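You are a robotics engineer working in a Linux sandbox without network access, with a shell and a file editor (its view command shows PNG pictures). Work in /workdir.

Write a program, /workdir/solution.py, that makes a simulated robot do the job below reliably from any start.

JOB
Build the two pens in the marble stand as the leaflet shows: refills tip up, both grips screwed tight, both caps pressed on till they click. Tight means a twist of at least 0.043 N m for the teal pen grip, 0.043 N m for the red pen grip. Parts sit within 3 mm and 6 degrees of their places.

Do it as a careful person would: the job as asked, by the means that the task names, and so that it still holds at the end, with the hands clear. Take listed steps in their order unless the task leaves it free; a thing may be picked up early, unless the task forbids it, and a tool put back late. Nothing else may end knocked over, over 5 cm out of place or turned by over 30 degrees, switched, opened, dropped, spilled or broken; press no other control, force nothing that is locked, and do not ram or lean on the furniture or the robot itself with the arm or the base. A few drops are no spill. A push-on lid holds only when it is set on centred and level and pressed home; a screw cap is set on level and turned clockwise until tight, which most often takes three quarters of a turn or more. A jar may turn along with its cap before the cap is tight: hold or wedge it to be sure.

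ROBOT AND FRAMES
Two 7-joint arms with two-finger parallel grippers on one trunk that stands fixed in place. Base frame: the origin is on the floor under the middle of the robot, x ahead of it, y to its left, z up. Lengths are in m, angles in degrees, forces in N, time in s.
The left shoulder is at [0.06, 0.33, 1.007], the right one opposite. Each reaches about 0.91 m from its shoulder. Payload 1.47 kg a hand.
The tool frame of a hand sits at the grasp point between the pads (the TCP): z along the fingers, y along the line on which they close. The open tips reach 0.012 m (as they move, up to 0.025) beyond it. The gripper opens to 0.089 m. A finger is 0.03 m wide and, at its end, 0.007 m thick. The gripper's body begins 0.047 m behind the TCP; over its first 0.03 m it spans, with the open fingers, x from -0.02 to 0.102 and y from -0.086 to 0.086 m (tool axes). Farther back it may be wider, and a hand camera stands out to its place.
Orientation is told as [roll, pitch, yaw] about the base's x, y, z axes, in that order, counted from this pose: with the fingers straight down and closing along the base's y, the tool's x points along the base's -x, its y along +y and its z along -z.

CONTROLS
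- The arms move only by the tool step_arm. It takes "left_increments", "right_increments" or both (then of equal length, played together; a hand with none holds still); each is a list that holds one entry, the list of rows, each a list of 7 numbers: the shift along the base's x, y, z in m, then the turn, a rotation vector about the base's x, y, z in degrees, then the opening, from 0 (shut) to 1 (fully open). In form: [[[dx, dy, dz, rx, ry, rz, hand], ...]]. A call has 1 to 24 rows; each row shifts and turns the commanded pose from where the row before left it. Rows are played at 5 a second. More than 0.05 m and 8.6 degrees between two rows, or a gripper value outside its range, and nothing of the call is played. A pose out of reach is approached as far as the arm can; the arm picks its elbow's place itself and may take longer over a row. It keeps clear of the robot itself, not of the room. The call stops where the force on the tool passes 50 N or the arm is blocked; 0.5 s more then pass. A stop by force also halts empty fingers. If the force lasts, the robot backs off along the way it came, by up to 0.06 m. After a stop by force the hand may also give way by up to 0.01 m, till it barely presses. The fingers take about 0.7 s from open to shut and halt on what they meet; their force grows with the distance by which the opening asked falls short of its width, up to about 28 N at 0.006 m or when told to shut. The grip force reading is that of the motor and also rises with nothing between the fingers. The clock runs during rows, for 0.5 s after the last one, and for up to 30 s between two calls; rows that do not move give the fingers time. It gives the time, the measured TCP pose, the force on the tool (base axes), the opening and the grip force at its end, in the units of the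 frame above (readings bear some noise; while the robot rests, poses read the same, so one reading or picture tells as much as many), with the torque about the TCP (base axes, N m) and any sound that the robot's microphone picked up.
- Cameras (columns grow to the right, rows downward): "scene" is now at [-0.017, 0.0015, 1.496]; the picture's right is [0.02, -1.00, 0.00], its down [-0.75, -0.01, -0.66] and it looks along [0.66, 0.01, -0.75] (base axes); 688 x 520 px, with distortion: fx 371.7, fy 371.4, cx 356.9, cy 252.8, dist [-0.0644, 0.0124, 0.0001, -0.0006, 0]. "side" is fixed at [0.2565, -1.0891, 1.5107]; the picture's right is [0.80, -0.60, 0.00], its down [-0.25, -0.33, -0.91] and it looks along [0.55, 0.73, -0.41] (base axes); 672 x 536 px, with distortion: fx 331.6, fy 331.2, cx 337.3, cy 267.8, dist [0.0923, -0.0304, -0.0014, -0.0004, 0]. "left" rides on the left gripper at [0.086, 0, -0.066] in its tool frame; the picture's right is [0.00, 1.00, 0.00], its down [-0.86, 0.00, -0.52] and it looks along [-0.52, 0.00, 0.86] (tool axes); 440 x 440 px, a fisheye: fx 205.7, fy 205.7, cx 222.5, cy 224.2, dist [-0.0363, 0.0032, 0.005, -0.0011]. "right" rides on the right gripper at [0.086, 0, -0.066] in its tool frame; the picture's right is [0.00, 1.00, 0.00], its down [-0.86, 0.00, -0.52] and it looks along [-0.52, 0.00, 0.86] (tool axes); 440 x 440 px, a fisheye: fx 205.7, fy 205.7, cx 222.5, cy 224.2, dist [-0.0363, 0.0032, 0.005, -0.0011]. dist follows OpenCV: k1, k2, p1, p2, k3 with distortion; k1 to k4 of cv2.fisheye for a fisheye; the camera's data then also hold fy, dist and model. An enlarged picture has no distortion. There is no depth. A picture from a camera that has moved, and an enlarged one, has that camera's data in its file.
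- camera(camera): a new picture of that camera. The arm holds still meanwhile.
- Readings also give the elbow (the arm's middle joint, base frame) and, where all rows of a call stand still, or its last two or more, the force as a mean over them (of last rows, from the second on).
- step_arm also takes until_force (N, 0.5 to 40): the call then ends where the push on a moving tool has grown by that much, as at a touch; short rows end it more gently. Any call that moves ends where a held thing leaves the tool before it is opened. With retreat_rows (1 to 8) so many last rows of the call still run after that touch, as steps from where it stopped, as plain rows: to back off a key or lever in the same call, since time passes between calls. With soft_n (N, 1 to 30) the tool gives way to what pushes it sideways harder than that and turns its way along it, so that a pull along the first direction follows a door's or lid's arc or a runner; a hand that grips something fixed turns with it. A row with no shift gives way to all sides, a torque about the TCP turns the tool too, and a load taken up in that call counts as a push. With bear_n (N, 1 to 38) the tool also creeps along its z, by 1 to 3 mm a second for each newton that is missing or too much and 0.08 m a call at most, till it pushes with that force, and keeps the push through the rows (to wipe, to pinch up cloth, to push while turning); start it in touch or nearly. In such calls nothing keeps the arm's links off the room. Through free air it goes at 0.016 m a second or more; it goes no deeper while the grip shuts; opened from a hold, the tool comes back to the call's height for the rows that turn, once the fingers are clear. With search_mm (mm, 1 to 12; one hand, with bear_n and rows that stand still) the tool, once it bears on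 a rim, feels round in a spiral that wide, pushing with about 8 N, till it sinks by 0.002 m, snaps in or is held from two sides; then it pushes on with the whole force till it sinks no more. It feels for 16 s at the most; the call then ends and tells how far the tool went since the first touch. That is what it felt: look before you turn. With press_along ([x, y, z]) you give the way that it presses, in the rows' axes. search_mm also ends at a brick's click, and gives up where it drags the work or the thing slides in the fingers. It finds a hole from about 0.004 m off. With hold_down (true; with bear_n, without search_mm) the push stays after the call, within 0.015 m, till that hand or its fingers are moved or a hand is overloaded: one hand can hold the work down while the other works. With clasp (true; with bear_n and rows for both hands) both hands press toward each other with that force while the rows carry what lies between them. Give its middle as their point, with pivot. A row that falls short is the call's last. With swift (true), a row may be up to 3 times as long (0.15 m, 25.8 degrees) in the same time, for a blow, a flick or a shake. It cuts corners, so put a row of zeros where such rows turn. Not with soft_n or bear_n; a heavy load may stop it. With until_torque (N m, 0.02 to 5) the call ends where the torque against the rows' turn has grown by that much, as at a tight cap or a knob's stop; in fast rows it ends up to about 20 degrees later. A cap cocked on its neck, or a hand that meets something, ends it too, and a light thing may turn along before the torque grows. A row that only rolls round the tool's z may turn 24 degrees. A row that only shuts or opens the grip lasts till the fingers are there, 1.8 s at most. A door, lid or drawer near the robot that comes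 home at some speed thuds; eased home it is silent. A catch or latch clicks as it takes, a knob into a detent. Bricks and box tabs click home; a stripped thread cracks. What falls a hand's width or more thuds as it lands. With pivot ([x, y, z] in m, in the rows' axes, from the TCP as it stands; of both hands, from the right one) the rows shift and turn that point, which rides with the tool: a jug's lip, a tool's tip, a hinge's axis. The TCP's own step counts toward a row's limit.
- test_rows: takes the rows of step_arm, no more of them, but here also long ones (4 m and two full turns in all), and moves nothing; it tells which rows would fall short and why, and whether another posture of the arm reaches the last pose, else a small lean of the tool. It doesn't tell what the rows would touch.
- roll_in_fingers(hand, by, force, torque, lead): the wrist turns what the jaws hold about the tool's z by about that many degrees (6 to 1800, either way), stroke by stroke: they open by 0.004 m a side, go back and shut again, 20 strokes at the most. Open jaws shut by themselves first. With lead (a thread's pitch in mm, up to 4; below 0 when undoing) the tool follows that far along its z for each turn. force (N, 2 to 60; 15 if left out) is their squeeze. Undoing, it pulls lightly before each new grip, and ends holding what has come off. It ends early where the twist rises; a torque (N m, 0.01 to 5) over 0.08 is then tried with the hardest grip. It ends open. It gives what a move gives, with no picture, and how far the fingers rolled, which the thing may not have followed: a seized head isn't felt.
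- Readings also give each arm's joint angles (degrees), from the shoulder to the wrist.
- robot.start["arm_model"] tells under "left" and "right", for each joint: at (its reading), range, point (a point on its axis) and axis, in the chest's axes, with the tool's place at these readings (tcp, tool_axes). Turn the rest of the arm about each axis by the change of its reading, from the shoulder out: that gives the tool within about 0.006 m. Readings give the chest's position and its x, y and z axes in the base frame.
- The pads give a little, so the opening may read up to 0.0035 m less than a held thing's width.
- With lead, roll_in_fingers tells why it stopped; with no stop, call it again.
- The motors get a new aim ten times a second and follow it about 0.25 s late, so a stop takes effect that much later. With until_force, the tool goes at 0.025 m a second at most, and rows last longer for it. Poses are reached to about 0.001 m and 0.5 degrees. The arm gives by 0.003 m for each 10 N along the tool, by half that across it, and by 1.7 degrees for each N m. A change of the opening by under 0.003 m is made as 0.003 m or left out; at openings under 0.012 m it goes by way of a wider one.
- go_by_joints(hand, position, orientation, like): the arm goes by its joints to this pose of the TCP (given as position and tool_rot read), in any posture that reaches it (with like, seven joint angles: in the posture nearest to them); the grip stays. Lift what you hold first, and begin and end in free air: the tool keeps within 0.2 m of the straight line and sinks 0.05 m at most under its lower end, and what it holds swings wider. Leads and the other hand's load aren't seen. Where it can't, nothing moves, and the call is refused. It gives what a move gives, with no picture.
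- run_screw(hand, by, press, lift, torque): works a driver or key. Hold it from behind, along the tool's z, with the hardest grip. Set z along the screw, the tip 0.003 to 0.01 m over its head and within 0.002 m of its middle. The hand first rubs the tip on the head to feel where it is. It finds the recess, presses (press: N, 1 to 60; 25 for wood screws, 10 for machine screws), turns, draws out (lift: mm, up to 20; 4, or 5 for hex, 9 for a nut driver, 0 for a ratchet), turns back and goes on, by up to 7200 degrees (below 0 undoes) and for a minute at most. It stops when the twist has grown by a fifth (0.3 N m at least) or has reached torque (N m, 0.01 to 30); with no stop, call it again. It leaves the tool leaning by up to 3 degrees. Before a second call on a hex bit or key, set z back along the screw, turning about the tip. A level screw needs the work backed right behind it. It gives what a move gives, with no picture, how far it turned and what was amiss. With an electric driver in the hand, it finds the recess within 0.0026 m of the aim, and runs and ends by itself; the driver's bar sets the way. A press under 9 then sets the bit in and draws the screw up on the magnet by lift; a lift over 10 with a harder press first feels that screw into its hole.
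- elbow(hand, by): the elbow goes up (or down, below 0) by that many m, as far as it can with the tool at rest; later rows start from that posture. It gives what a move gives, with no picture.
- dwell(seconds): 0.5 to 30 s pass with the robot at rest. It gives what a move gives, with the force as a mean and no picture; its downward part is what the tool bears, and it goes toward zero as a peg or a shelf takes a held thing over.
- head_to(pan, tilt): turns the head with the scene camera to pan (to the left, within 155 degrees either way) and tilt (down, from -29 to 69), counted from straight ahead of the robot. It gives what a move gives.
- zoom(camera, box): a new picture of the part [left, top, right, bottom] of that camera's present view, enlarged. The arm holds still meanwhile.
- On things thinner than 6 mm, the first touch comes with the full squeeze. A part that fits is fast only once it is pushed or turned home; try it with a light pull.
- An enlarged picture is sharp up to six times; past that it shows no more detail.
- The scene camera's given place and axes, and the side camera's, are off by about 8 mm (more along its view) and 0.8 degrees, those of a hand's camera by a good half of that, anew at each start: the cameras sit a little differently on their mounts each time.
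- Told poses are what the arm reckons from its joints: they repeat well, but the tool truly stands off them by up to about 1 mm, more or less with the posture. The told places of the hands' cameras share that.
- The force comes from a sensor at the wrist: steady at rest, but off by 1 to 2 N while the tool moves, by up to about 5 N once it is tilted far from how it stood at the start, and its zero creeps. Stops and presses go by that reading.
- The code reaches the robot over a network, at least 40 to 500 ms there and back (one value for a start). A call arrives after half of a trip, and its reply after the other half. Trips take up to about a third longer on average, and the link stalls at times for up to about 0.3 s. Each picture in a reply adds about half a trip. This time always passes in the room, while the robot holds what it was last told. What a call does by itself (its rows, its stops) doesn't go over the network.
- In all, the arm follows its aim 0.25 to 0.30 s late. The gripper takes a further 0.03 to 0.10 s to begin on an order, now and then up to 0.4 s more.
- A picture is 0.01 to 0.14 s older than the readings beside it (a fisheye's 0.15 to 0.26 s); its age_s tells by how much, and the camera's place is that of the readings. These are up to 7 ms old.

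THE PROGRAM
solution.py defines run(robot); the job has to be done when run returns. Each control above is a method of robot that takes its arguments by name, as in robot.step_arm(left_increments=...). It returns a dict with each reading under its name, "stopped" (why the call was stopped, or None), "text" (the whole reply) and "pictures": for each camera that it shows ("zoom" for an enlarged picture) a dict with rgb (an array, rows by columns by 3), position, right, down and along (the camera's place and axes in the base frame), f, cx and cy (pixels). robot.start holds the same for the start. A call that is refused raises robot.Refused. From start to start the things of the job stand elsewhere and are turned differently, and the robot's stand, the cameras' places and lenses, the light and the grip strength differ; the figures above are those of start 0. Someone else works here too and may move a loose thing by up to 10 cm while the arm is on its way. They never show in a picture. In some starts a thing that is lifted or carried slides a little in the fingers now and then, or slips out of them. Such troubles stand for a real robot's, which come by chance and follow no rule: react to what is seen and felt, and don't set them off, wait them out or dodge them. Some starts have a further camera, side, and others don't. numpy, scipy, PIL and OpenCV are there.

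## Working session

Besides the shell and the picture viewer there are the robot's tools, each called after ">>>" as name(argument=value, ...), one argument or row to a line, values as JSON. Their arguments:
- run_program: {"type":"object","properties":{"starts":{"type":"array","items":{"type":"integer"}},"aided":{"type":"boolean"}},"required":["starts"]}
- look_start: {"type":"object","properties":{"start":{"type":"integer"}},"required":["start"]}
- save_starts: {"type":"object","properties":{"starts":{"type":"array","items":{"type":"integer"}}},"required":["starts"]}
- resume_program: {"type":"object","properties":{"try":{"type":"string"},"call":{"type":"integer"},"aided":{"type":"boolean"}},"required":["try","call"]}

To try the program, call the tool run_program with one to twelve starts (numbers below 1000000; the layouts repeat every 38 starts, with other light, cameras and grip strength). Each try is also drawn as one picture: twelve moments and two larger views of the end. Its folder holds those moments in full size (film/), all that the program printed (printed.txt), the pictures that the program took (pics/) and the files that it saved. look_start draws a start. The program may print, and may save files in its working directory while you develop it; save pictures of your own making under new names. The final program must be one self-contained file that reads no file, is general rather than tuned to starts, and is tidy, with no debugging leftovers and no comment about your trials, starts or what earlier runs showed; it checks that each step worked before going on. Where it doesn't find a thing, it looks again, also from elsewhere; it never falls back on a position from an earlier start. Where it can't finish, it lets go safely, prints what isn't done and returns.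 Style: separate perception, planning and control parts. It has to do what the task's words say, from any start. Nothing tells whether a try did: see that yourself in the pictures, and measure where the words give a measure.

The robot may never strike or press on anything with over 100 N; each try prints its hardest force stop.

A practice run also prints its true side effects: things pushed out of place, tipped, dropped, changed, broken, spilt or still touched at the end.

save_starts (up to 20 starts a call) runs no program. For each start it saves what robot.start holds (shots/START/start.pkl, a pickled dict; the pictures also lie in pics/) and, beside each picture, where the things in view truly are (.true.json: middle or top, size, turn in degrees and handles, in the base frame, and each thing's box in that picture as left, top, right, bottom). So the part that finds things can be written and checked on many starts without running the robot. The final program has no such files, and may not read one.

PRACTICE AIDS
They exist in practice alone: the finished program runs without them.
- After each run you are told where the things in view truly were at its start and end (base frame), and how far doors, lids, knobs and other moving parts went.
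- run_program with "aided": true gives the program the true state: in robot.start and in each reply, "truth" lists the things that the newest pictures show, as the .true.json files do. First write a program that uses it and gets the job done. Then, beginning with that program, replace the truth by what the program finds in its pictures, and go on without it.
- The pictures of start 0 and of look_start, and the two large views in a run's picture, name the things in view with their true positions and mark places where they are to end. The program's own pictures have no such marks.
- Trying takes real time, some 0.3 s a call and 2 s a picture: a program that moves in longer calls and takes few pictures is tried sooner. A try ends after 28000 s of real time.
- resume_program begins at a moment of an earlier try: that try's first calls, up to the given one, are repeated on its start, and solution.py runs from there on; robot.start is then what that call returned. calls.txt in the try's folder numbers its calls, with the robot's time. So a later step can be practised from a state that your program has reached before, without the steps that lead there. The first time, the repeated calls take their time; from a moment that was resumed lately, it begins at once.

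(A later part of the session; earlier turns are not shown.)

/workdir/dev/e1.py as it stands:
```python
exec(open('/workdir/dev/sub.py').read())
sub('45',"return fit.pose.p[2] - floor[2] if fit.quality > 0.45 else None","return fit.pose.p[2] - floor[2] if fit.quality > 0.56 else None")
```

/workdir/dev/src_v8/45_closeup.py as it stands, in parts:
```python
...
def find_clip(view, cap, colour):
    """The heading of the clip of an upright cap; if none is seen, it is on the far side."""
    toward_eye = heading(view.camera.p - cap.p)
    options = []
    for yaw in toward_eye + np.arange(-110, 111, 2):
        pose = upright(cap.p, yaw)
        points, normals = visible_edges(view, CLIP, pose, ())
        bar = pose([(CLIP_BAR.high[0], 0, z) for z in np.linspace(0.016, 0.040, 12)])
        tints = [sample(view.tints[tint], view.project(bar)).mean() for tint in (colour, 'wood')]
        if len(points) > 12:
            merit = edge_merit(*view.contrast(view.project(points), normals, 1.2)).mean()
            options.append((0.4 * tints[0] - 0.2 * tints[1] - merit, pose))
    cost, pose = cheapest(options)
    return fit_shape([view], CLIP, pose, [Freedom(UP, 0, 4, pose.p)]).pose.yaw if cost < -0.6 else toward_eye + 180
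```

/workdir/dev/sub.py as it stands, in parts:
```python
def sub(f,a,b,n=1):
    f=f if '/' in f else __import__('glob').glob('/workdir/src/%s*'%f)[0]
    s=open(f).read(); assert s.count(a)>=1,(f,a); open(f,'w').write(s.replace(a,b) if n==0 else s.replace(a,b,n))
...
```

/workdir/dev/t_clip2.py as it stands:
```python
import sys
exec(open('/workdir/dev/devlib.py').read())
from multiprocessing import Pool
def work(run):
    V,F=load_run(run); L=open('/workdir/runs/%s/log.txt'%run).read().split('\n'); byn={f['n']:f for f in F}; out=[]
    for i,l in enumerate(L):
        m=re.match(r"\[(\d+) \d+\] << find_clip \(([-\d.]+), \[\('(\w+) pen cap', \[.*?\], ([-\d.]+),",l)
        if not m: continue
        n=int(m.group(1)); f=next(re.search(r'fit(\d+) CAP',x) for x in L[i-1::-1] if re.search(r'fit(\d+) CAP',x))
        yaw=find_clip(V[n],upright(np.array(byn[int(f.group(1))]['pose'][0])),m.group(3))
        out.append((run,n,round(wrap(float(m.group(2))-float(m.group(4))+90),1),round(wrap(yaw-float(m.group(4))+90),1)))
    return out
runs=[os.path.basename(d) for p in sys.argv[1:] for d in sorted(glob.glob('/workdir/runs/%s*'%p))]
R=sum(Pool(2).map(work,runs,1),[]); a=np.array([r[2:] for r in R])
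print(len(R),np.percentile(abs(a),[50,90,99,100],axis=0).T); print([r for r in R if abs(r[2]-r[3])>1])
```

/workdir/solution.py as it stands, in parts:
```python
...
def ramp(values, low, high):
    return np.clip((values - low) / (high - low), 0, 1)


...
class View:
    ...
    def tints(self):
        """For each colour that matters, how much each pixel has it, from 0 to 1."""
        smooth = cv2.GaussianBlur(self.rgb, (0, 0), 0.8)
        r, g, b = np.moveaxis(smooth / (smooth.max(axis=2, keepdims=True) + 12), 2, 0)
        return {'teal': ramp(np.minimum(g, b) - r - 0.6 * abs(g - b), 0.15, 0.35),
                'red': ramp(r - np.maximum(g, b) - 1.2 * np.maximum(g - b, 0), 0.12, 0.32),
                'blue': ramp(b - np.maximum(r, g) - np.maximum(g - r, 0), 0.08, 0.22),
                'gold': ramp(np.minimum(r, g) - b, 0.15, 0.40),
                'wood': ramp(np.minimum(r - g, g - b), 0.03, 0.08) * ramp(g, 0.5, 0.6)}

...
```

```bash
cd /workdir && sed -i "s/for tint in (colour, 'wood')\]/for tint in (colour, 'gold')]/" src/45_closeup.py && python3 dev/t_clip2.py 043_ 045_ 046_
```

```text
200 [[ 0.9   47.51  59.506 60.9  ]
 [ 0.9   52.78  63.32  67.   ]]
[('043_start344', 401, -2.6, 17.5), ('043_start344', 463, -1.0, 18.8), ('043_start348', 475, -4.7, 7.5), ('043_start349', 543, 59.5, -63.3), ('043_start350', 483, -0.7, 18.3), ('043_start351', 414, 59.5, -63.1), ('043_start352', 376, -1.0, 17.6), ('043_start352', 435, -2.0, -65.3), ('043_start353', 537, -3.0, -67.0), ('045_start354', 418, -0.7, -16.6), ('045_start355', 486, -0.9, -35.0), ('045_start356', 402, -3.0, 17.9), ('045_start357', 480, -3.8, 16.1), ('045_start359', 399, -1.9, -25.3), ('045_start360', 523, 12.6, -2.9), ('045_start362', 526, -2.6, 19.1), ('045_start364', 406, -1.8, 10.0), ('045_start364',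 480, -1.7, 9.1), ('045_start365', 554, -1.2, -18.8), ('046_start366', 519, 4.2, -15.2), ('046_start369', 394, -1.4, 18.6), ('046_start370', 408, -1.7, 18.2), ('046_start372', 404, -2.9, 11.7), ('046_start372', 492, -1.8, 12.1), ('046_start373', 422, -1.9, -19.5), ('046_start375', 510, -2.9, 10.0)]
```

```bash
cd /workdir && python3 - <<'EOF'
exec(open('dev/sub.py').read())
sub('45',"(colour, 'gold')]","(colour, 'tan')]")
sub('30',"                'wood': ramp(","                'tan': ramp(np.minimum(r - g, g - b), 0.03, 0.08) * ramp(g, 0.5, 0.6),\n                'wood': ramp(")
EOF
python3 dev/t_clip2.py 043_ 045_ 046_; cat dev/build.sh; cat dev/lint.py | head -30; cat src/00_head.py
cp -r src dev/src_v9; dev/build.sh final; python3 dev/lint.py; wc solution.py; grep -n -i "truth\|debug\|open(\|pickle\|start [0-9]\|trial" solution.py
```

```text
200 [[ 0.9   47.51  59.506 60.9  ]
 [ 0.9   47.51  59.506 60.9  ]]
[]
#!/bin/bash
# build.sh final | build.sh dev [extra files]
cd /workdir
if [ "$1" = final ]; then cat src/*.py > solution.py; else shift; cat src/*.py dev/hooks.py "$@" > solution.py; fi
python3 -m py_compile solution.py
import ast,builtins,sys,re,glob
src=''.join(open(f).read() for f in sorted(glob.glob('/workdir/src/*.py')))
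t=ast.parse(src); defined=set(dir(builtins)); used={}; attrs=set(); defs=[]
for n in ast.walk(t):
    if isinstance(n,(ast.FunctionDef,ast.ClassDef)): defined.add(n.name); defs.append(n.name)
    elif isinstance(n,ast.Name):
        if isinstance(n.ctx,ast.Load): used[n.id]=n.lineno
        else: defined.add(n.id); defs.append(n.id)
    elif isinstance(n,ast.arg): defined.add(n.arg)
    elif isinstance(n,ast.alias): defined.add(n.asname or n.name); defs.append(n.asname or n.name)
    elif isinstance(n,ast.ExceptHandler) and n.name: defined.add(n.name)
    elif isinstance(n,ast.Attribute): attrs.add(n.attr)
print('undefined',[u for u in used if u not in defined])
print('unused',sorted({d for d in defs if d not in used and d not in attrs and not d.startswith('_')}))
print('long',[i+1 for i,l in enumerate(src.split('\n')) if len(l)>125])
"""Builds two rollerball pens in the marble stand, following the leaflet.

Barrels, rings, refills, grips and caps are found with the hand cameras, which calibrate
themselves on the stand's sockets. The file runs from geometry through perception, planning
and control to the job itself. Lengths are in m and angles in degrees.
"""
import collections
import contextlib
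import copy
import itertools
from dataclasses import dataclass, field, replace
from functools import cached_property, partial

import cv2
import numpy as np
from scipy.optimize import least_squares
from scipy.spatial import KDTree
from scipy.spatial.transform import Rotation

undefined []
unused ['run']
long []
  2474  14207 120263 solution.py
2405:            trial = sweep.arc(hand.aim, foot, sweep.high - 30, 3)
2406:            met = turned > THREAD and hand.play(trial, until_torque=TIGHT)['stopped']
```

```bash
cd /workdir && sed -i 's/\btrial\b/probe/g' src/80_job.py && dev/build.sh final && python3 dev/lint.py
```

```text
undefined []
unused ['run']
long []
```

>>> run_program(
  starts=[380,381,382,383,384,385,386,387,388,389,390,391],
)

```text
start 380: the program ran to its end; ended at 1011 s after 518 calls; force stops 0; side effects: none; picture: runs/047_start380/film.png
truly, at the start (base frame, m): teal pen barrel middle [0.647, 0.185, 0.794], turned -74.0 degrees; brass ring middle [0.533, -0.129, 0.744], turned 146.0 degrees; pen refill middle [0.579, 0.22, 0.809], turned -74.0 degrees; red pen barrel middle [0.632, 0.235, 0.794], turned -74.0 degrees; brass ring middle [0.572, -0.035, 0.744], turned -120.0 degrees; pen refill middle [0.594, 0.17, 0.809], turned -74.0 degrees; teal pen grip middle [0.527, 0.205, 0.78], turned -74.0 degrees; teal pen cap middle [0.568, 0.054, 0.748], turned -172.0 degrees; red pen grip middle [0.541, 0.155, 0.78], turned -74.0 degrees; red pen cap middle [0.548, -0.079, 0.748], turned -82.0 degrees; marble pen stand middle [0.67, -0.015, 0.76], turned -90.0 degrees; peg board middle [0.62, -0.2, 0.752], turned -90.0 degrees; barrel rack middle [0.587, 0.195, 0.754], turned -74.0 degrees; leaflet middle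 [0.876, -0.01, 0.873], turned -102.0 degrees
truly, at the end (base frame, m): teal pen barrel middle [0.67, 0.03, 0.796], turned -90.0 degrees; brass ring middle [0.67, 0.03, 0.84], turned 164.0 degrees; pen refill middle [0.67, -0.06, 0.816], turned -107.0 degrees; red pen barrel middle [0.67, -0.06, 0.796], turned -150.0 degrees; brass ring middle [0.67, -0.059, 0.84], turned -140.0 degrees; pen refill middle [0.67, 0.03, 0.816], turned -72.0 degrees; teal pen grip middle [0.67, 0.03, 0.856], turned -100.0 degrees; teal pen cap middle [0.669, 0.03, 0.87], turned -91.0 degrees; red pen grip middle [0.67, -0.06, 0.856], turned -100.0 degrees; red pen cap middle [0.669, -0.06, 0.87], turned -88.0 degrees; leaflet middle [0.546, 0.68, 0.873], turned 90.0 degrees

start 381: the program ran to its end; ended at 1235 s after 633 calls; force stops 0; side effects: none; picture: runs/047_start381/film.png
truly, at the start (base frame, m): teal pen barrel middle [0.661, 0.224, 0.794], turned -79.0 degrees; brass ring middle [0.612, 0.029, 0.744], turned 177.0 degrees; pen refill middle [0.597, 0.264, 0.809], turned -79.0 degrees; red pen barrel middle [0.651, 0.275, 0.794], turned -79.0 degrees; brass ring middle [0.531, 0.035, 0.744], turned 31.0 degrees; pen refill middle [0.607, 0.213, 0.809], turned -79.0 degrees; teal pen grip middle [0.543, 0.253, 0.78], turned -79.0 degrees; teal pen cap middle [0.555, -0.043, 0.748], turned -65.0 degrees; red pen grip middle [0.553, 0.202, 0.78], turned -79.0 degrees; red pen cap middle [0.699, -0.096, 0.756], turned 19.0 degrees; barrel rack middle [0.602, 0.239, 0.754], turned -79.0 degrees; peg board middle [0.687, -0.156, 0.752], turned -90.0 degrees
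truly, at the end (base frame, m): teal pen barrel middle [0.72, 0.08, 0.796], turned -91.0 degrees; brass ring middle [0.72, 0.079, 0.84], turned 176.0 degrees; pen refill middle [0.72, 0.08, 0.816], turned -96.0 degrees; red pen barrel middle [0.72, -0.01, 0.796], turned -90.0 degrees; brass ring middle [0.72, -0.01, 0.84], turned 13.0 degrees; pen refill middle [0.72, -0.011, 0.816], turned -136.0 degrees; teal pen grip middle [0.72, 0.08, 0.856], turned -111.0 degrees; teal pen cap middle [0.719, 0.08, 0.87], turned -93.0 degrees; red pen grip middle [0.72, -0.01, 0.856], turned -100.0 degrees; red pen cap middle [0.719, -0.01, 0.87], turned -88.0 degrees
Trouble with getting the teal pen's refill put in place: the right hand did not arrive: stopped in row 4 (right hand): the held thing left the tool; the commanded pose is now the measured one.

start 382: the program ran to its end; ended at 1124 s after 548 calls; force stops 0; side effects: none; picture: runs/047_start382/film.png
truly, at the start (base frame, m): teal pen barrel middle [0.628, 0.183, 0.794], turned -71.0 degrees; brass ring middle [0.463, -0.203, 0.744], turned -42.0 degrees; pen refill middle [0.559, 0.214, 0.809], turned -71.0 degrees; red pen barrel middle [0.611, 0.232, 0.794], turned -71.0 degrees; brass ring middle [0.543, -0.106, 0.744], turned -178.0 degrees; pen refill middle [0.576, 0.165, 0.809], turned -71.0 degrees; teal pen grip middle [0.507, 0.196, 0.78], turned -71.0 degrees; teal pen cap middle [0.6, 0.043, 0.748], turned -169.0 degrees; red pen grip middle [0.524, 0.147, 0.78], turned -71.0 degrees; red pen cap middle [0.475, 0.039, 0.748], turned -155.0 degrees; barrel rack middle [0.567, 0.19, 0.754], turned -71.0 degrees; diamond border block middle [0.71, 0.41, 0.752],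 turned 89.0 degrees; leaflet middle [0.546, 0.68, 0.873], turned 90.0 degrees; letter w block middle [0.779, 0.334, 0.752], turned 86.0 degrees; letter w block middle [0.779, 0.412, 0.752], turned 87.0 degrees; letter r block middle [0.779, 0.49, 0.752], turned 94.0 degrees
truly, at the end (base frame, m): teal pen barrel middle [0.67, 0.03, 0.796], turned -30.0 degrees; brass ring middle [0.671, 0.03, 0.84], turned -21.0 degrees; pen refill middle [0.67, -0.06, 0.816], turned -83.0 degrees; red pen barrel middle [0.67, -0.06, 0.796], turned -150.0 degrees; brass ring middle [0.67, -0.06, 0.84], turned -160.0 degrees; pen refill middle [0.671, 0.029, 0.816], turned -74.0 degrees; teal pen grip middle [0.67, 0.03, 0.856], turned -109.0 degrees; teal pen cap middle [0.669, 0.03, 0.87], turned -90.0 degrees; red pen grip middle [0.67, -0.06, 0.856], turned -81.0 degrees; red pen cap middle [0.669, -0.06, 0.87], turned -91.0 degrees; leaflet middle [0.546, 0.68, 0.873], turned 90.0 degrees
Trouble with getting the red pen's barrel put in place: the barrel slipped out of the fingers.

start 383: the program ran to its end; ended at 969 s after 493 calls; force stops 0; side effects: none; picture: runs/047_start383/film.png
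truly, at the start (base frame, m): teal pen barrel middle [0.744, 0.081, 0.794], turned -103.0 degrees; brass ring middle [0.558, -0.23, 0.744], turned 118.0 degrees; pen refill middle [0.703, 0.144, 0.809], turned -103.0 degrees; red pen barrel middle [0.756, 0.132, 0.794], turned -103.0 degrees; brass ring middle [0.631, -0.112, 0.744], turned -71.0 degrees; pen refill middle [0.691, 0.094, 0.809], turned -103.0 degrees; teal pen grip middle [0.649, 0.157, 0.78], turned -103.0 degrees; teal pen cap middle [0.669, -0.247, 0.748], turned 104.0 degrees; red pen grip middle [0.637, 0.107, 0.78], turned -103.0 degrees; red pen cap middle [0.576, -0.107, 0.748], turned 38.0 degrees; barrel rack middle [0.697, 0.119, 0.754], turned -103.0 degrees; diamond border block middle [0.76, 0.31, 0.752], turned 89.0 degrees; leaflet middle [0.596, 0.58, 0.873], turned 90.0 degrees; letter w block middle [0.829, 0.234, 0.752], turned 86.0 degrees; letter w block middle [0.829, 0.312, 0.752], turned 87.0 degrees; letter r block middle [0.829, 0.39, 0.752], turned 94.0 degrees
truly, at the end (base frame, m): teal pen barrel middle [0.72, -0.07, 0.796], turned -150.0 degrees; brass ring middle [0.72, -0.071, 0.84], turned 139.0 degrees; pen refill middle [0.72, -0.07, 0.816], turned -120.0 degrees; red pen barrel middle [0.72, -0.16, 0.796], turned -150.0 degrees; brass ring middle [0.72, -0.16, 0.84], turned -63.0 degrees; pen refill middle [0.72, -0.16, 0.816], turned -118.0 degrees; teal pen grip middle [0.72, -0.07, 0.856], turned -121.0 degrees; teal pen cap middle [0.719, -0.07, 0.87], turned -88.0 degrees; red pen grip middle [0.72, -0.16, 0.856], turned -121.0 degrees; red pen cap middle [0.719, -0.16, 0.87], turned -88.0 degrees; leaflet middle [0.596, 0.58, 0.873], turned 90.0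 degrees

start 384: the program ran to its end; ended at 1239 s after 585 calls; force stops 0; side effects: none; picture: runs/047_start384/film.png
truly, at the start (base frame, m): teal pen barrel middle [0.748, 0.111, 0.794], turned -75.0 degrees; brass ring middle [0.6, -0.294, 0.744], turned -113.0 degrees; pen refill middle [0.681, 0.147, 0.809], turned -75.0 degrees; red pen barrel middle [0.734, 0.161, 0.794], turned -75.0 degrees; pen refill middle [0.695, 0.097, 0.809], turned -75.0 degrees; teal pen grip middle [0.628, 0.132, 0.78], turned -75.0 degrees; teal pen cap middle [0.583, -0.108, 0.748], turned 39.0 degrees; red pen grip middle [0.642, 0.082, 0.78], turned -75.0 degrees; red pen cap middle [0.678, -0.012, 0.748], turned 146.0 degrees; barrel rack middle [0.688, 0.122, 0.754], turned -75.0 degrees
truly, at the end (base frame, m): teal pen barrel middle [0.77, -0.02, 0.796], turned -91.0 degrees; brass ring middle [0.77, -0.111, 0.84], turned -134.0 degrees; pen refill middle [0.77, -0.021, 0.816], turned -83.0 degrees; red pen barrel middle [0.77, -0.11, 0.796], turned -30.0 degrees; brass ring middle [0.77, -0.02, 0.84], turned 77.0 degrees; pen refill middle [0.769, -0.111, 0.816], turned -96.0 degrees; teal pen grip middle [0.77, -0.02, 0.856], turned -90.0 degrees; teal pen cap middle [0.769, -0.02, 0.87], turned -88.0 degrees; red pen grip middle [0.77, -0.11, 0.856], turned -100.0 degrees; red pen cap middle [0.769, -0.11, 0.87], turned -93.0 degrees

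start 385: the program ran to its end; ended at 1149 s after 536 calls; force stops 0; side effects: none; picture: runs/047_start385/film.png
truly, at the start (base frame, m): teal pen barrel middle [0.606, 0.296, 0.794], turned -58.0 degrees; brass ring middle [0.474, -0.075, 0.744], turned -151.0 degrees; pen refill middle [0.532, 0.311, 0.809], turned -58.0 degrees; red pen barrel middle [0.579, 0.34, 0.794], turned -58.0 degrees; brass ring middle [0.478, 0.133, 0.744], turned 84.0 degrees; pen refill middle [0.559, 0.267, 0.809], turned -58.0 degrees; teal pen grip middle [0.485, 0.283, 0.78], turned -58.0 degrees; teal pen cap middle [0.616, -0.182, 0.748], turned -21.0 degrees; red pen grip middle [0.512, 0.238, 0.78], turned -58.0 degrees; red pen cap middle [0.479, 0.044, 0.748], turned -59.0 degrees; marble pen stand middle [0.62, 0.085, 0.76], turned -90.0 degrees; peg board middle [0.57, -0.1, 0.752], turned -90.0 degrees; barrel rack middle [0.545, 0.289, 0.754], turned -58.0 degrees; leaflet middle [0.833, 0.074, 0.873], turned -96.0 degrees
truly, at the end (base frame, m): teal pen barrel middle [0.62, 0.13, 0.796], turned -90.0 degrees; brass ring middle [0.62, 0.039, 0.84], turned -150.0 degrees; pen refill middle [0.62, 0.13, 0.816], turned -73.0 degrees; red pen barrel middle [0.62, 0.04, 0.796], turned -90.0 degrees; brass ring middle [0.62, 0.13, 0.84], turned 75.0 degrees; pen refill middle [0.621, 0.04, 0.816], turned -75.0 degrees; teal pen grip middle [0.62, 0.13, 0.856], turned -79.0 degrees; teal pen cap middle [0.619, 0.13, 0.87], turned -92.0 degrees; red pen grip middle [0.62, 0.04, 0.856], turned -79.0 degrees; red pen cap middle [0.619, 0.04, 0.87], turned -91.0 degrees; barrel rack middle [0.545, 0.289, 0.754], turned -58.0 degrees

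start 386: the program ran to its end; ended at 1343 s after 636 calls; force stops 0; side effects: none; picture: runs/047_start386/film.png
truly, at the start (base frame, m): teal pen barrel middle [0.738, 0.169, 0.794], turned -89.0 degrees; brass ring middle [0.803, 0.105, 0.744], turned 151.0 degrees; pen refill middle [0.683, 0.221, 0.809], turned -89.0 degrees; red pen barrel middle [0.738, 0.221, 0.794], turned -89.0 degrees; brass ring middle [0.747, -0.144, 0.744], turned 62.0 degrees; pen refill middle [0.683, 0.169, 0.809], turned -89.0 degrees; teal pen grip middle [0.628, 0.22, 0.78], turned -89.0 degrees; teal pen cap middle [0.61, -0.216, 0.748], turned 144.0 degrees; red pen grip middle [0.628, 0.168, 0.78], turned -89.0 degrees; red pen cap middle [0.634, -0.108, 0.761], turned 71.0 degrees; leaflet middle [0.646, -0.88, 0.873], turned 90.0 degrees; lantern roof middle [0.82, -0.685, 0.768], turned 93.0 degrees; barrel rack middle [0.683, 0.195, 0.754], turned -89.0 degrees
truly, at the end (base frame, m): teal pen barrel middle [0.77, 0.03, 0.796], turned -91.0 degrees; brass ring middle [0.77, -0.061, 0.84], turned -160.0 degrees; pen refill middle [0.77, -0.06, 0.816], turned -73.0 degrees; red pen barrel middle [0.77, -0.06, 0.796], turned -90.0 degrees; brass ring middle [0.77, 0.029, 0.84], turned -64.0 degrees; pen refill middle [0.77, 0.03, 0.816], turned -108.0 degrees; teal pen grip middle [0.77, 0.03, 0.856], turned -114.0 degrees; teal pen cap middle [0.769, 0.03, 0.87], turned -91.0 degrees; red pen grip middle [0.77, -0.06, 0.856], turned -110.0 degrees; red pen cap middle [0.769, -0.06, 0.87], turned -92.0 degrees
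Trouble with getting the teal pen's ring put in place: the right hand did not arrive: stopped in row 5 (right hand): the held thing left the tool; the commanded pose is now the measured one.

start 387: the program ran to its end; ended at 983 s after 517 calls; force stops 0; side effects: none; picture: runs/047_start387/film.png
truly, at the start (base frame, m): teal pen barrel middle [0.638, 0.172, 0.794], turned -78.0 degrees; brass ring middle [0.476, -0.171, 0.744], turned 126.0 degrees; pen refill middle [0.573, 0.211, 0.809], turned -78.0 degrees; red pen barrel middle [0.626, 0.222, 0.794], turned -78.0 degrees; brass ring middle [0.56, 0.004, 0.744], turned 163.0 degrees; pen refill middle [0.584, 0.16, 0.809], turned -78.0 degrees; teal pen grip middle [0.519, 0.199, 0.78], turned -78.0 degrees; teal pen cap middle [0.463, -0.05, 0.748], turned -147.0 degrees; red pen grip middle [0.53, 0.148, 0.78], turned -78.0 degrees; red pen cap middle [0.56, -0.052, 0.748], turned -117.0 degrees; diamond border block middle [0.71, 0.41, 0.752], turned 89.0 degrees; leaflet middle [0.546, 0.68, 0.873], turned 90.0 degrees; barrel rack middle [0.578, 0.185, 0.754], turned -78.0 degrees; letter w block middle [0.779, 0.412, 0.752], turned 87.0 degrees; letter w block middle [0.779, 0.334, 0.752], turned 86.0 degrees; letter r block middle [0.779, 0.49, 0.752], turned 94.0 degrees
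truly, at the end (base frame, m): teal pen barrel middle [0.67, 0.03, 0.796], turned -90.0 degrees; brass ring middle [0.67, 0.03, 0.84], turned 146.0 degrees; pen refill middle [0.67, 0.029, 0.816], turned -107.0 degrees; red pen barrel middle [0.67, -0.06, 0.796], turned -150.0 degrees; brass ring middle [0.67, -0.06, 0.84], turned 153.0 degrees; pen refill middle [0.669, -0.06, 0.816], turned -105.0 degrees; teal pen grip middle [0.67, 0.03, 0.856], turned -100.0 degrees; teal pen cap middle [0.669, 0.03, 0.87], turned -91.0 degrees; red pen grip middle [0.67, -0.06, 0.856], turned -111.0 degrees; red pen cap middle [0.669, -0.06, 0.87], turned -90.0 degrees; leaflet middle [0.546, 0.68, 0.873], turned 90.0 degrees

start 388: the program ran to its end; ended at 1235 s after 567 calls; force stops 0; side effects: none; picture: runs/047_start388/film.png
truly, at the start (base frame, m): teal pen barrel middle [0.688, 0.151, 0.794], turned -76.0 degrees; brass ring middle [0.512, -0.226, 0.744], turned -108.0 degrees; pen refill middle [0.622, 0.189, 0.809], turned -76.0 degrees; red pen barrel middle [0.675, 0.202, 0.794], turned -76.0 degrees; brass ring middle [0.639, -0.12, 0.744], turned -170.0 degrees; pen refill middle [0.634, 0.138, 0.809], turned -76.0 degrees; teal pen grip middle [0.568, 0.176, 0.78], turned -76.0 degrees; teal pen cap middle [0.809, -0.269, 0.748], turned -33.0 degrees; red pen grip middle [0.581, 0.125, 0.78], turned -76.0 degrees; red pen cap middle [0.558, -0.178, 0.748], turned 3.0 degrees; barrel rack middle [0.628, 0.163, 0.754], turned -76.0 degrees; marble pen stand middle [0.72, -0.015, 0.76], turned -90.0 degrees; peg board middle [0.737, -0.218, 0.752], turned -90.0 degrees; diamond border block middle [0.76, 0.41, 0.752],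 turned 89.0 degrees
truly, at the end (base frame, m): teal pen barrel middle [0.72, 0.03, 0.796], turned -90.0 degrees; brass ring middle [0.72, -0.061, 0.84], turned -90.0 degrees; pen refill middle [0.72, 0.03, 0.816], turned -84.0 degrees; red pen barrel middle [0.72, -0.06, 0.796], turned -90.0 degrees; brass ring middle [0.72, 0.03, 0.84], turned -162.0 degrees; pen refill middle [0.72, -0.06, 0.816], turned -84.0 degrees; teal pen grip middle [0.72, 0.03, 0.856], turned -99.0 degrees; teal pen cap middle [0.719, 0.03, 0.87], turned -92.0 degrees; red pen grip middle [0.72, -0.06, 0.856], turned -89.0 degrees; red pen cap middle [0.719, -0.06, 0.87], turned -89.0 degrees; leaflet middle [0.596, 0.68, 0.873], turned 90.0 degrees
Trouble with getting the red pen's cap put in place: the cap is not where it was.

start 389: the program ran to its end; ended at 1203 s after 528 calls; force stops 0; side effects: none; picture: runs/047_start389/film.png
truly, at the start (base frame, m): teal pen barrel middle [0.686, 0.082, 0.794], turned -91.0 degrees; brass ring middle [0.711, -0.289, 0.744], turned -172.0 degrees; pen refill middle [0.632, 0.135, 0.809], turned -91.0 degrees; red pen barrel middle [0.687, 0.134, 0.794], turned -91.0 degrees; brass ring middle [0.638, -0.081, 0.744], turned 84.0 degrees; pen refill middle [0.631, 0.083, 0.809], turned -91.0 degrees; teal pen grip middle [0.577, 0.136, 0.78], turned -91.0 degrees; teal pen cap middle [0.596, -0.288, 0.76], turned 87.0 degrees; red pen grip middle [0.576, 0.084, 0.78], turned -91.0 degrees; red pen cap middle [0.564, -0.215, 0.748], turned -2.0 degrees; barrel rack middle [0.632, 0.109, 0.754], turned -91.0 degrees
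truly, at the end (base frame, m): teal pen barrel middle [0.72, -0.07, 0.796], turned -90.0 degrees; brass ring middle [0.72, -0.16, 0.84], turned -147.0 degrees; pen refill middle [0.72, -0.159, 0.816], turned -116.0 degrees; red pen barrel middle [0.72, -0.16, 0.796], turned -90.0 degrees; brass ring middle [0.72, -0.07, 0.84], turned 73.0 degrees; pen refill middle [0.72, -0.07, 0.816], turned -105.0 degrees; teal pen grip middle [0.72, -0.07, 0.856], turned -123.0 degrees; teal pen cap middle [0.719, -0.07, 0.87], turned -90.0 degrees; red pen grip middle [0.72, -0.16, 0.856], turned -123.0 degrees; red pen cap middle [0.719, -0.16, 0.87], turned -87.0 degrees; leaflet middle [0.596, 0.58, 0.873], turned 90.0 degrees

start 390: the program ran to its end; ended at 1117 s after 529 calls; force stops 0; side effects: none; picture: runs/047_start390/film.png
truly, at the start (base frame, m): teal pen barrel middle [0.632, 0.073, 0.794], turned -122.0 degrees; brass ring middle [0.501, -0.086, 0.744], turned 30.0 degrees; pen refill middle [0.613, 0.146, 0.809], turned -122.0 degrees; red pen barrel middle [0.659, 0.117, 0.794], turned -122.0 degrees; brass ring middle [0.483, -0.241, 0.744], turned 42.0 degrees; pen refill middle [0.585, 0.102, 0.809], turned -122.0 degrees; teal pen grip middle [0.566, 0.175, 0.78], turned -122.0 degrees; teal pen cap middle [0.556, -0.159, 0.748], turned 70.0 degrees; red pen grip middle [0.538, 0.131, 0.78], turned -122.0 degrees; red pen cap middle [0.569, -0.205, 0.754], turned 108.0 degrees; barrel rack middle [0.599, 0.124, 0.754], turned -122.0 degrees; peg board middle [0.636, -0.254, 0.752], turned -98.0 degrees; marble pen stand middle [0.67, -0.065, 0.76], turned -90.0 degrees
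truly, at the end (base frame, m): teal pen barrel middle [0.67, -0.02, 0.796], turned -90.0 degrees; brass ring middle [0.67, -0.11, 0.84], turned 52.0 degrees; pen refill middle [0.67, -0.02, 0.816], turned -135.0 degrees; red pen barrel middle [0.67, -0.11, 0.796], turned -150.0 degrees; brass ring middle [0.67, -0.02, 0.84], turned 60.0 degrees; pen refill middle [0.67, -0.11, 0.816], turned -146.0 degrees; teal pen grip middle [0.67, -0.02, 0.856], turned -141.0 degrees; teal pen cap middle [0.669, -0.02, 0.87], turned -89.0 degrees; red pen grip middle [0.67, -0.11, 0.856], turned -130.0 degrees; red pen cap middle [0.669, -0.11, 0.87], turned -88.0 degrees; leaflet middle [0.546, 0.63, 0.873], turned 90.0 degrees
Trouble with getting the red pen's ring put in place: the ring is not where it was.

start 391: the program ran to its end; ended at 1029 s after 527 calls; force stops 0; side effects: none; picture: runs/047_start391/film.png
truly, at the start (base frame, m): teal pen barrel middle [0.684, 0.175, 0.794], turned -98.0 degrees; brass ring middle [0.528, 0.118, 0.744], turned -69.0 degrees; pen refill middle [0.636, 0.234, 0.809], turned -98.0 degrees; red pen barrel middle [0.691, 0.226, 0.794], turned -98.0 degrees; brass ring middle [0.56, 0.033, 0.744], turned 43.0 degrees; pen refill middle [0.629, 0.182, 0.809], turned -98.0 degrees; teal pen grip middle [0.582, 0.241, 0.78], turned -98.0 degrees; teal pen cap middle [0.612, -0.137, 0.749], turned 48.0 degrees; red pen grip middle [0.575, 0.19, 0.78], turned -98.0 degrees; red pen cap middle [0.536, -0.028, 0.748], turned -49.0 degrees; peg board middle [0.554, -0.196, 0.752], turned -103.0 degrees; barrel rack middle [0.633, 0.208, 0.754], turned -98.0 degrees; marble pen stand middle [0.67, -0.015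, 0.76], turned -90.0 degrees
truly, at the end (base frame, m): teal pen barrel middle [0.67, 0.03, 0.796], turned -91.0 degrees; brass ring middle [0.67, -0.06, 0.84], turned -86.0 degrees; pen refill middle [0.67, -0.06, 0.816], turned -132.0 degrees; red pen barrel middle [0.67, -0.06, 0.796], turned -150.0 degrees; brass ring middle [0.67, 0.03, 0.84], turned 33.0 degrees; pen refill middle [0.67, 0.03, 0.816], turned -108.0 degrees; teal pen grip middle [0.67, 0.03, 0.856], turned -120.0 degrees; teal pen cap middle [0.669, 0.03, 0.87], turned -90.0 degrees; red pen grip middle [0.67, -0.06, 0.856], turned -111.0 degrees; red pen cap middle [0.669, -0.06, 0.87], turned -89.0 degrees; leaflet middle [0.546, 0.68, 0.873], turned 90.0 degrees
```

```bash
cd /workdir && cat src/*.py | cmp - solution.py && echo same && ls runs/047_start380 runs/047_start380/film && cat runs/047_start3*/printed.txt
```

```text
same
runs/047_start380:
calls.txt
film
film.png
pics
printed.txt
solution.py

runs/047_start380/film:
00_0s.png
01_40s.png
02_80s.png
03_115s.png
04_172s.png
05_247s.png
06_342s.png
07_470s.png
08_648s.png
09_761s.png
10_892s.png
11_1011s.png
Trouble with getting the teal pen's refill put in place: the right hand did not arrive: stopped in row 4 (right hand): the held thing left the tool; the commanded pose is now the measured one.
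Trouble with getting the red pen's barrel put in place: the barrel slipped out of the fingers.
Trouble with getting the teal pen's ring put in place: the right hand did not arrive: stopped in row 5 (right hand): the held thing left the tool; the commanded pose is now the measured one.
Trouble with getting the red pen's cap put in place: the cap is not where it was.
Trouble with getting the red pen's ring put in place: the ring is not where it was.
```

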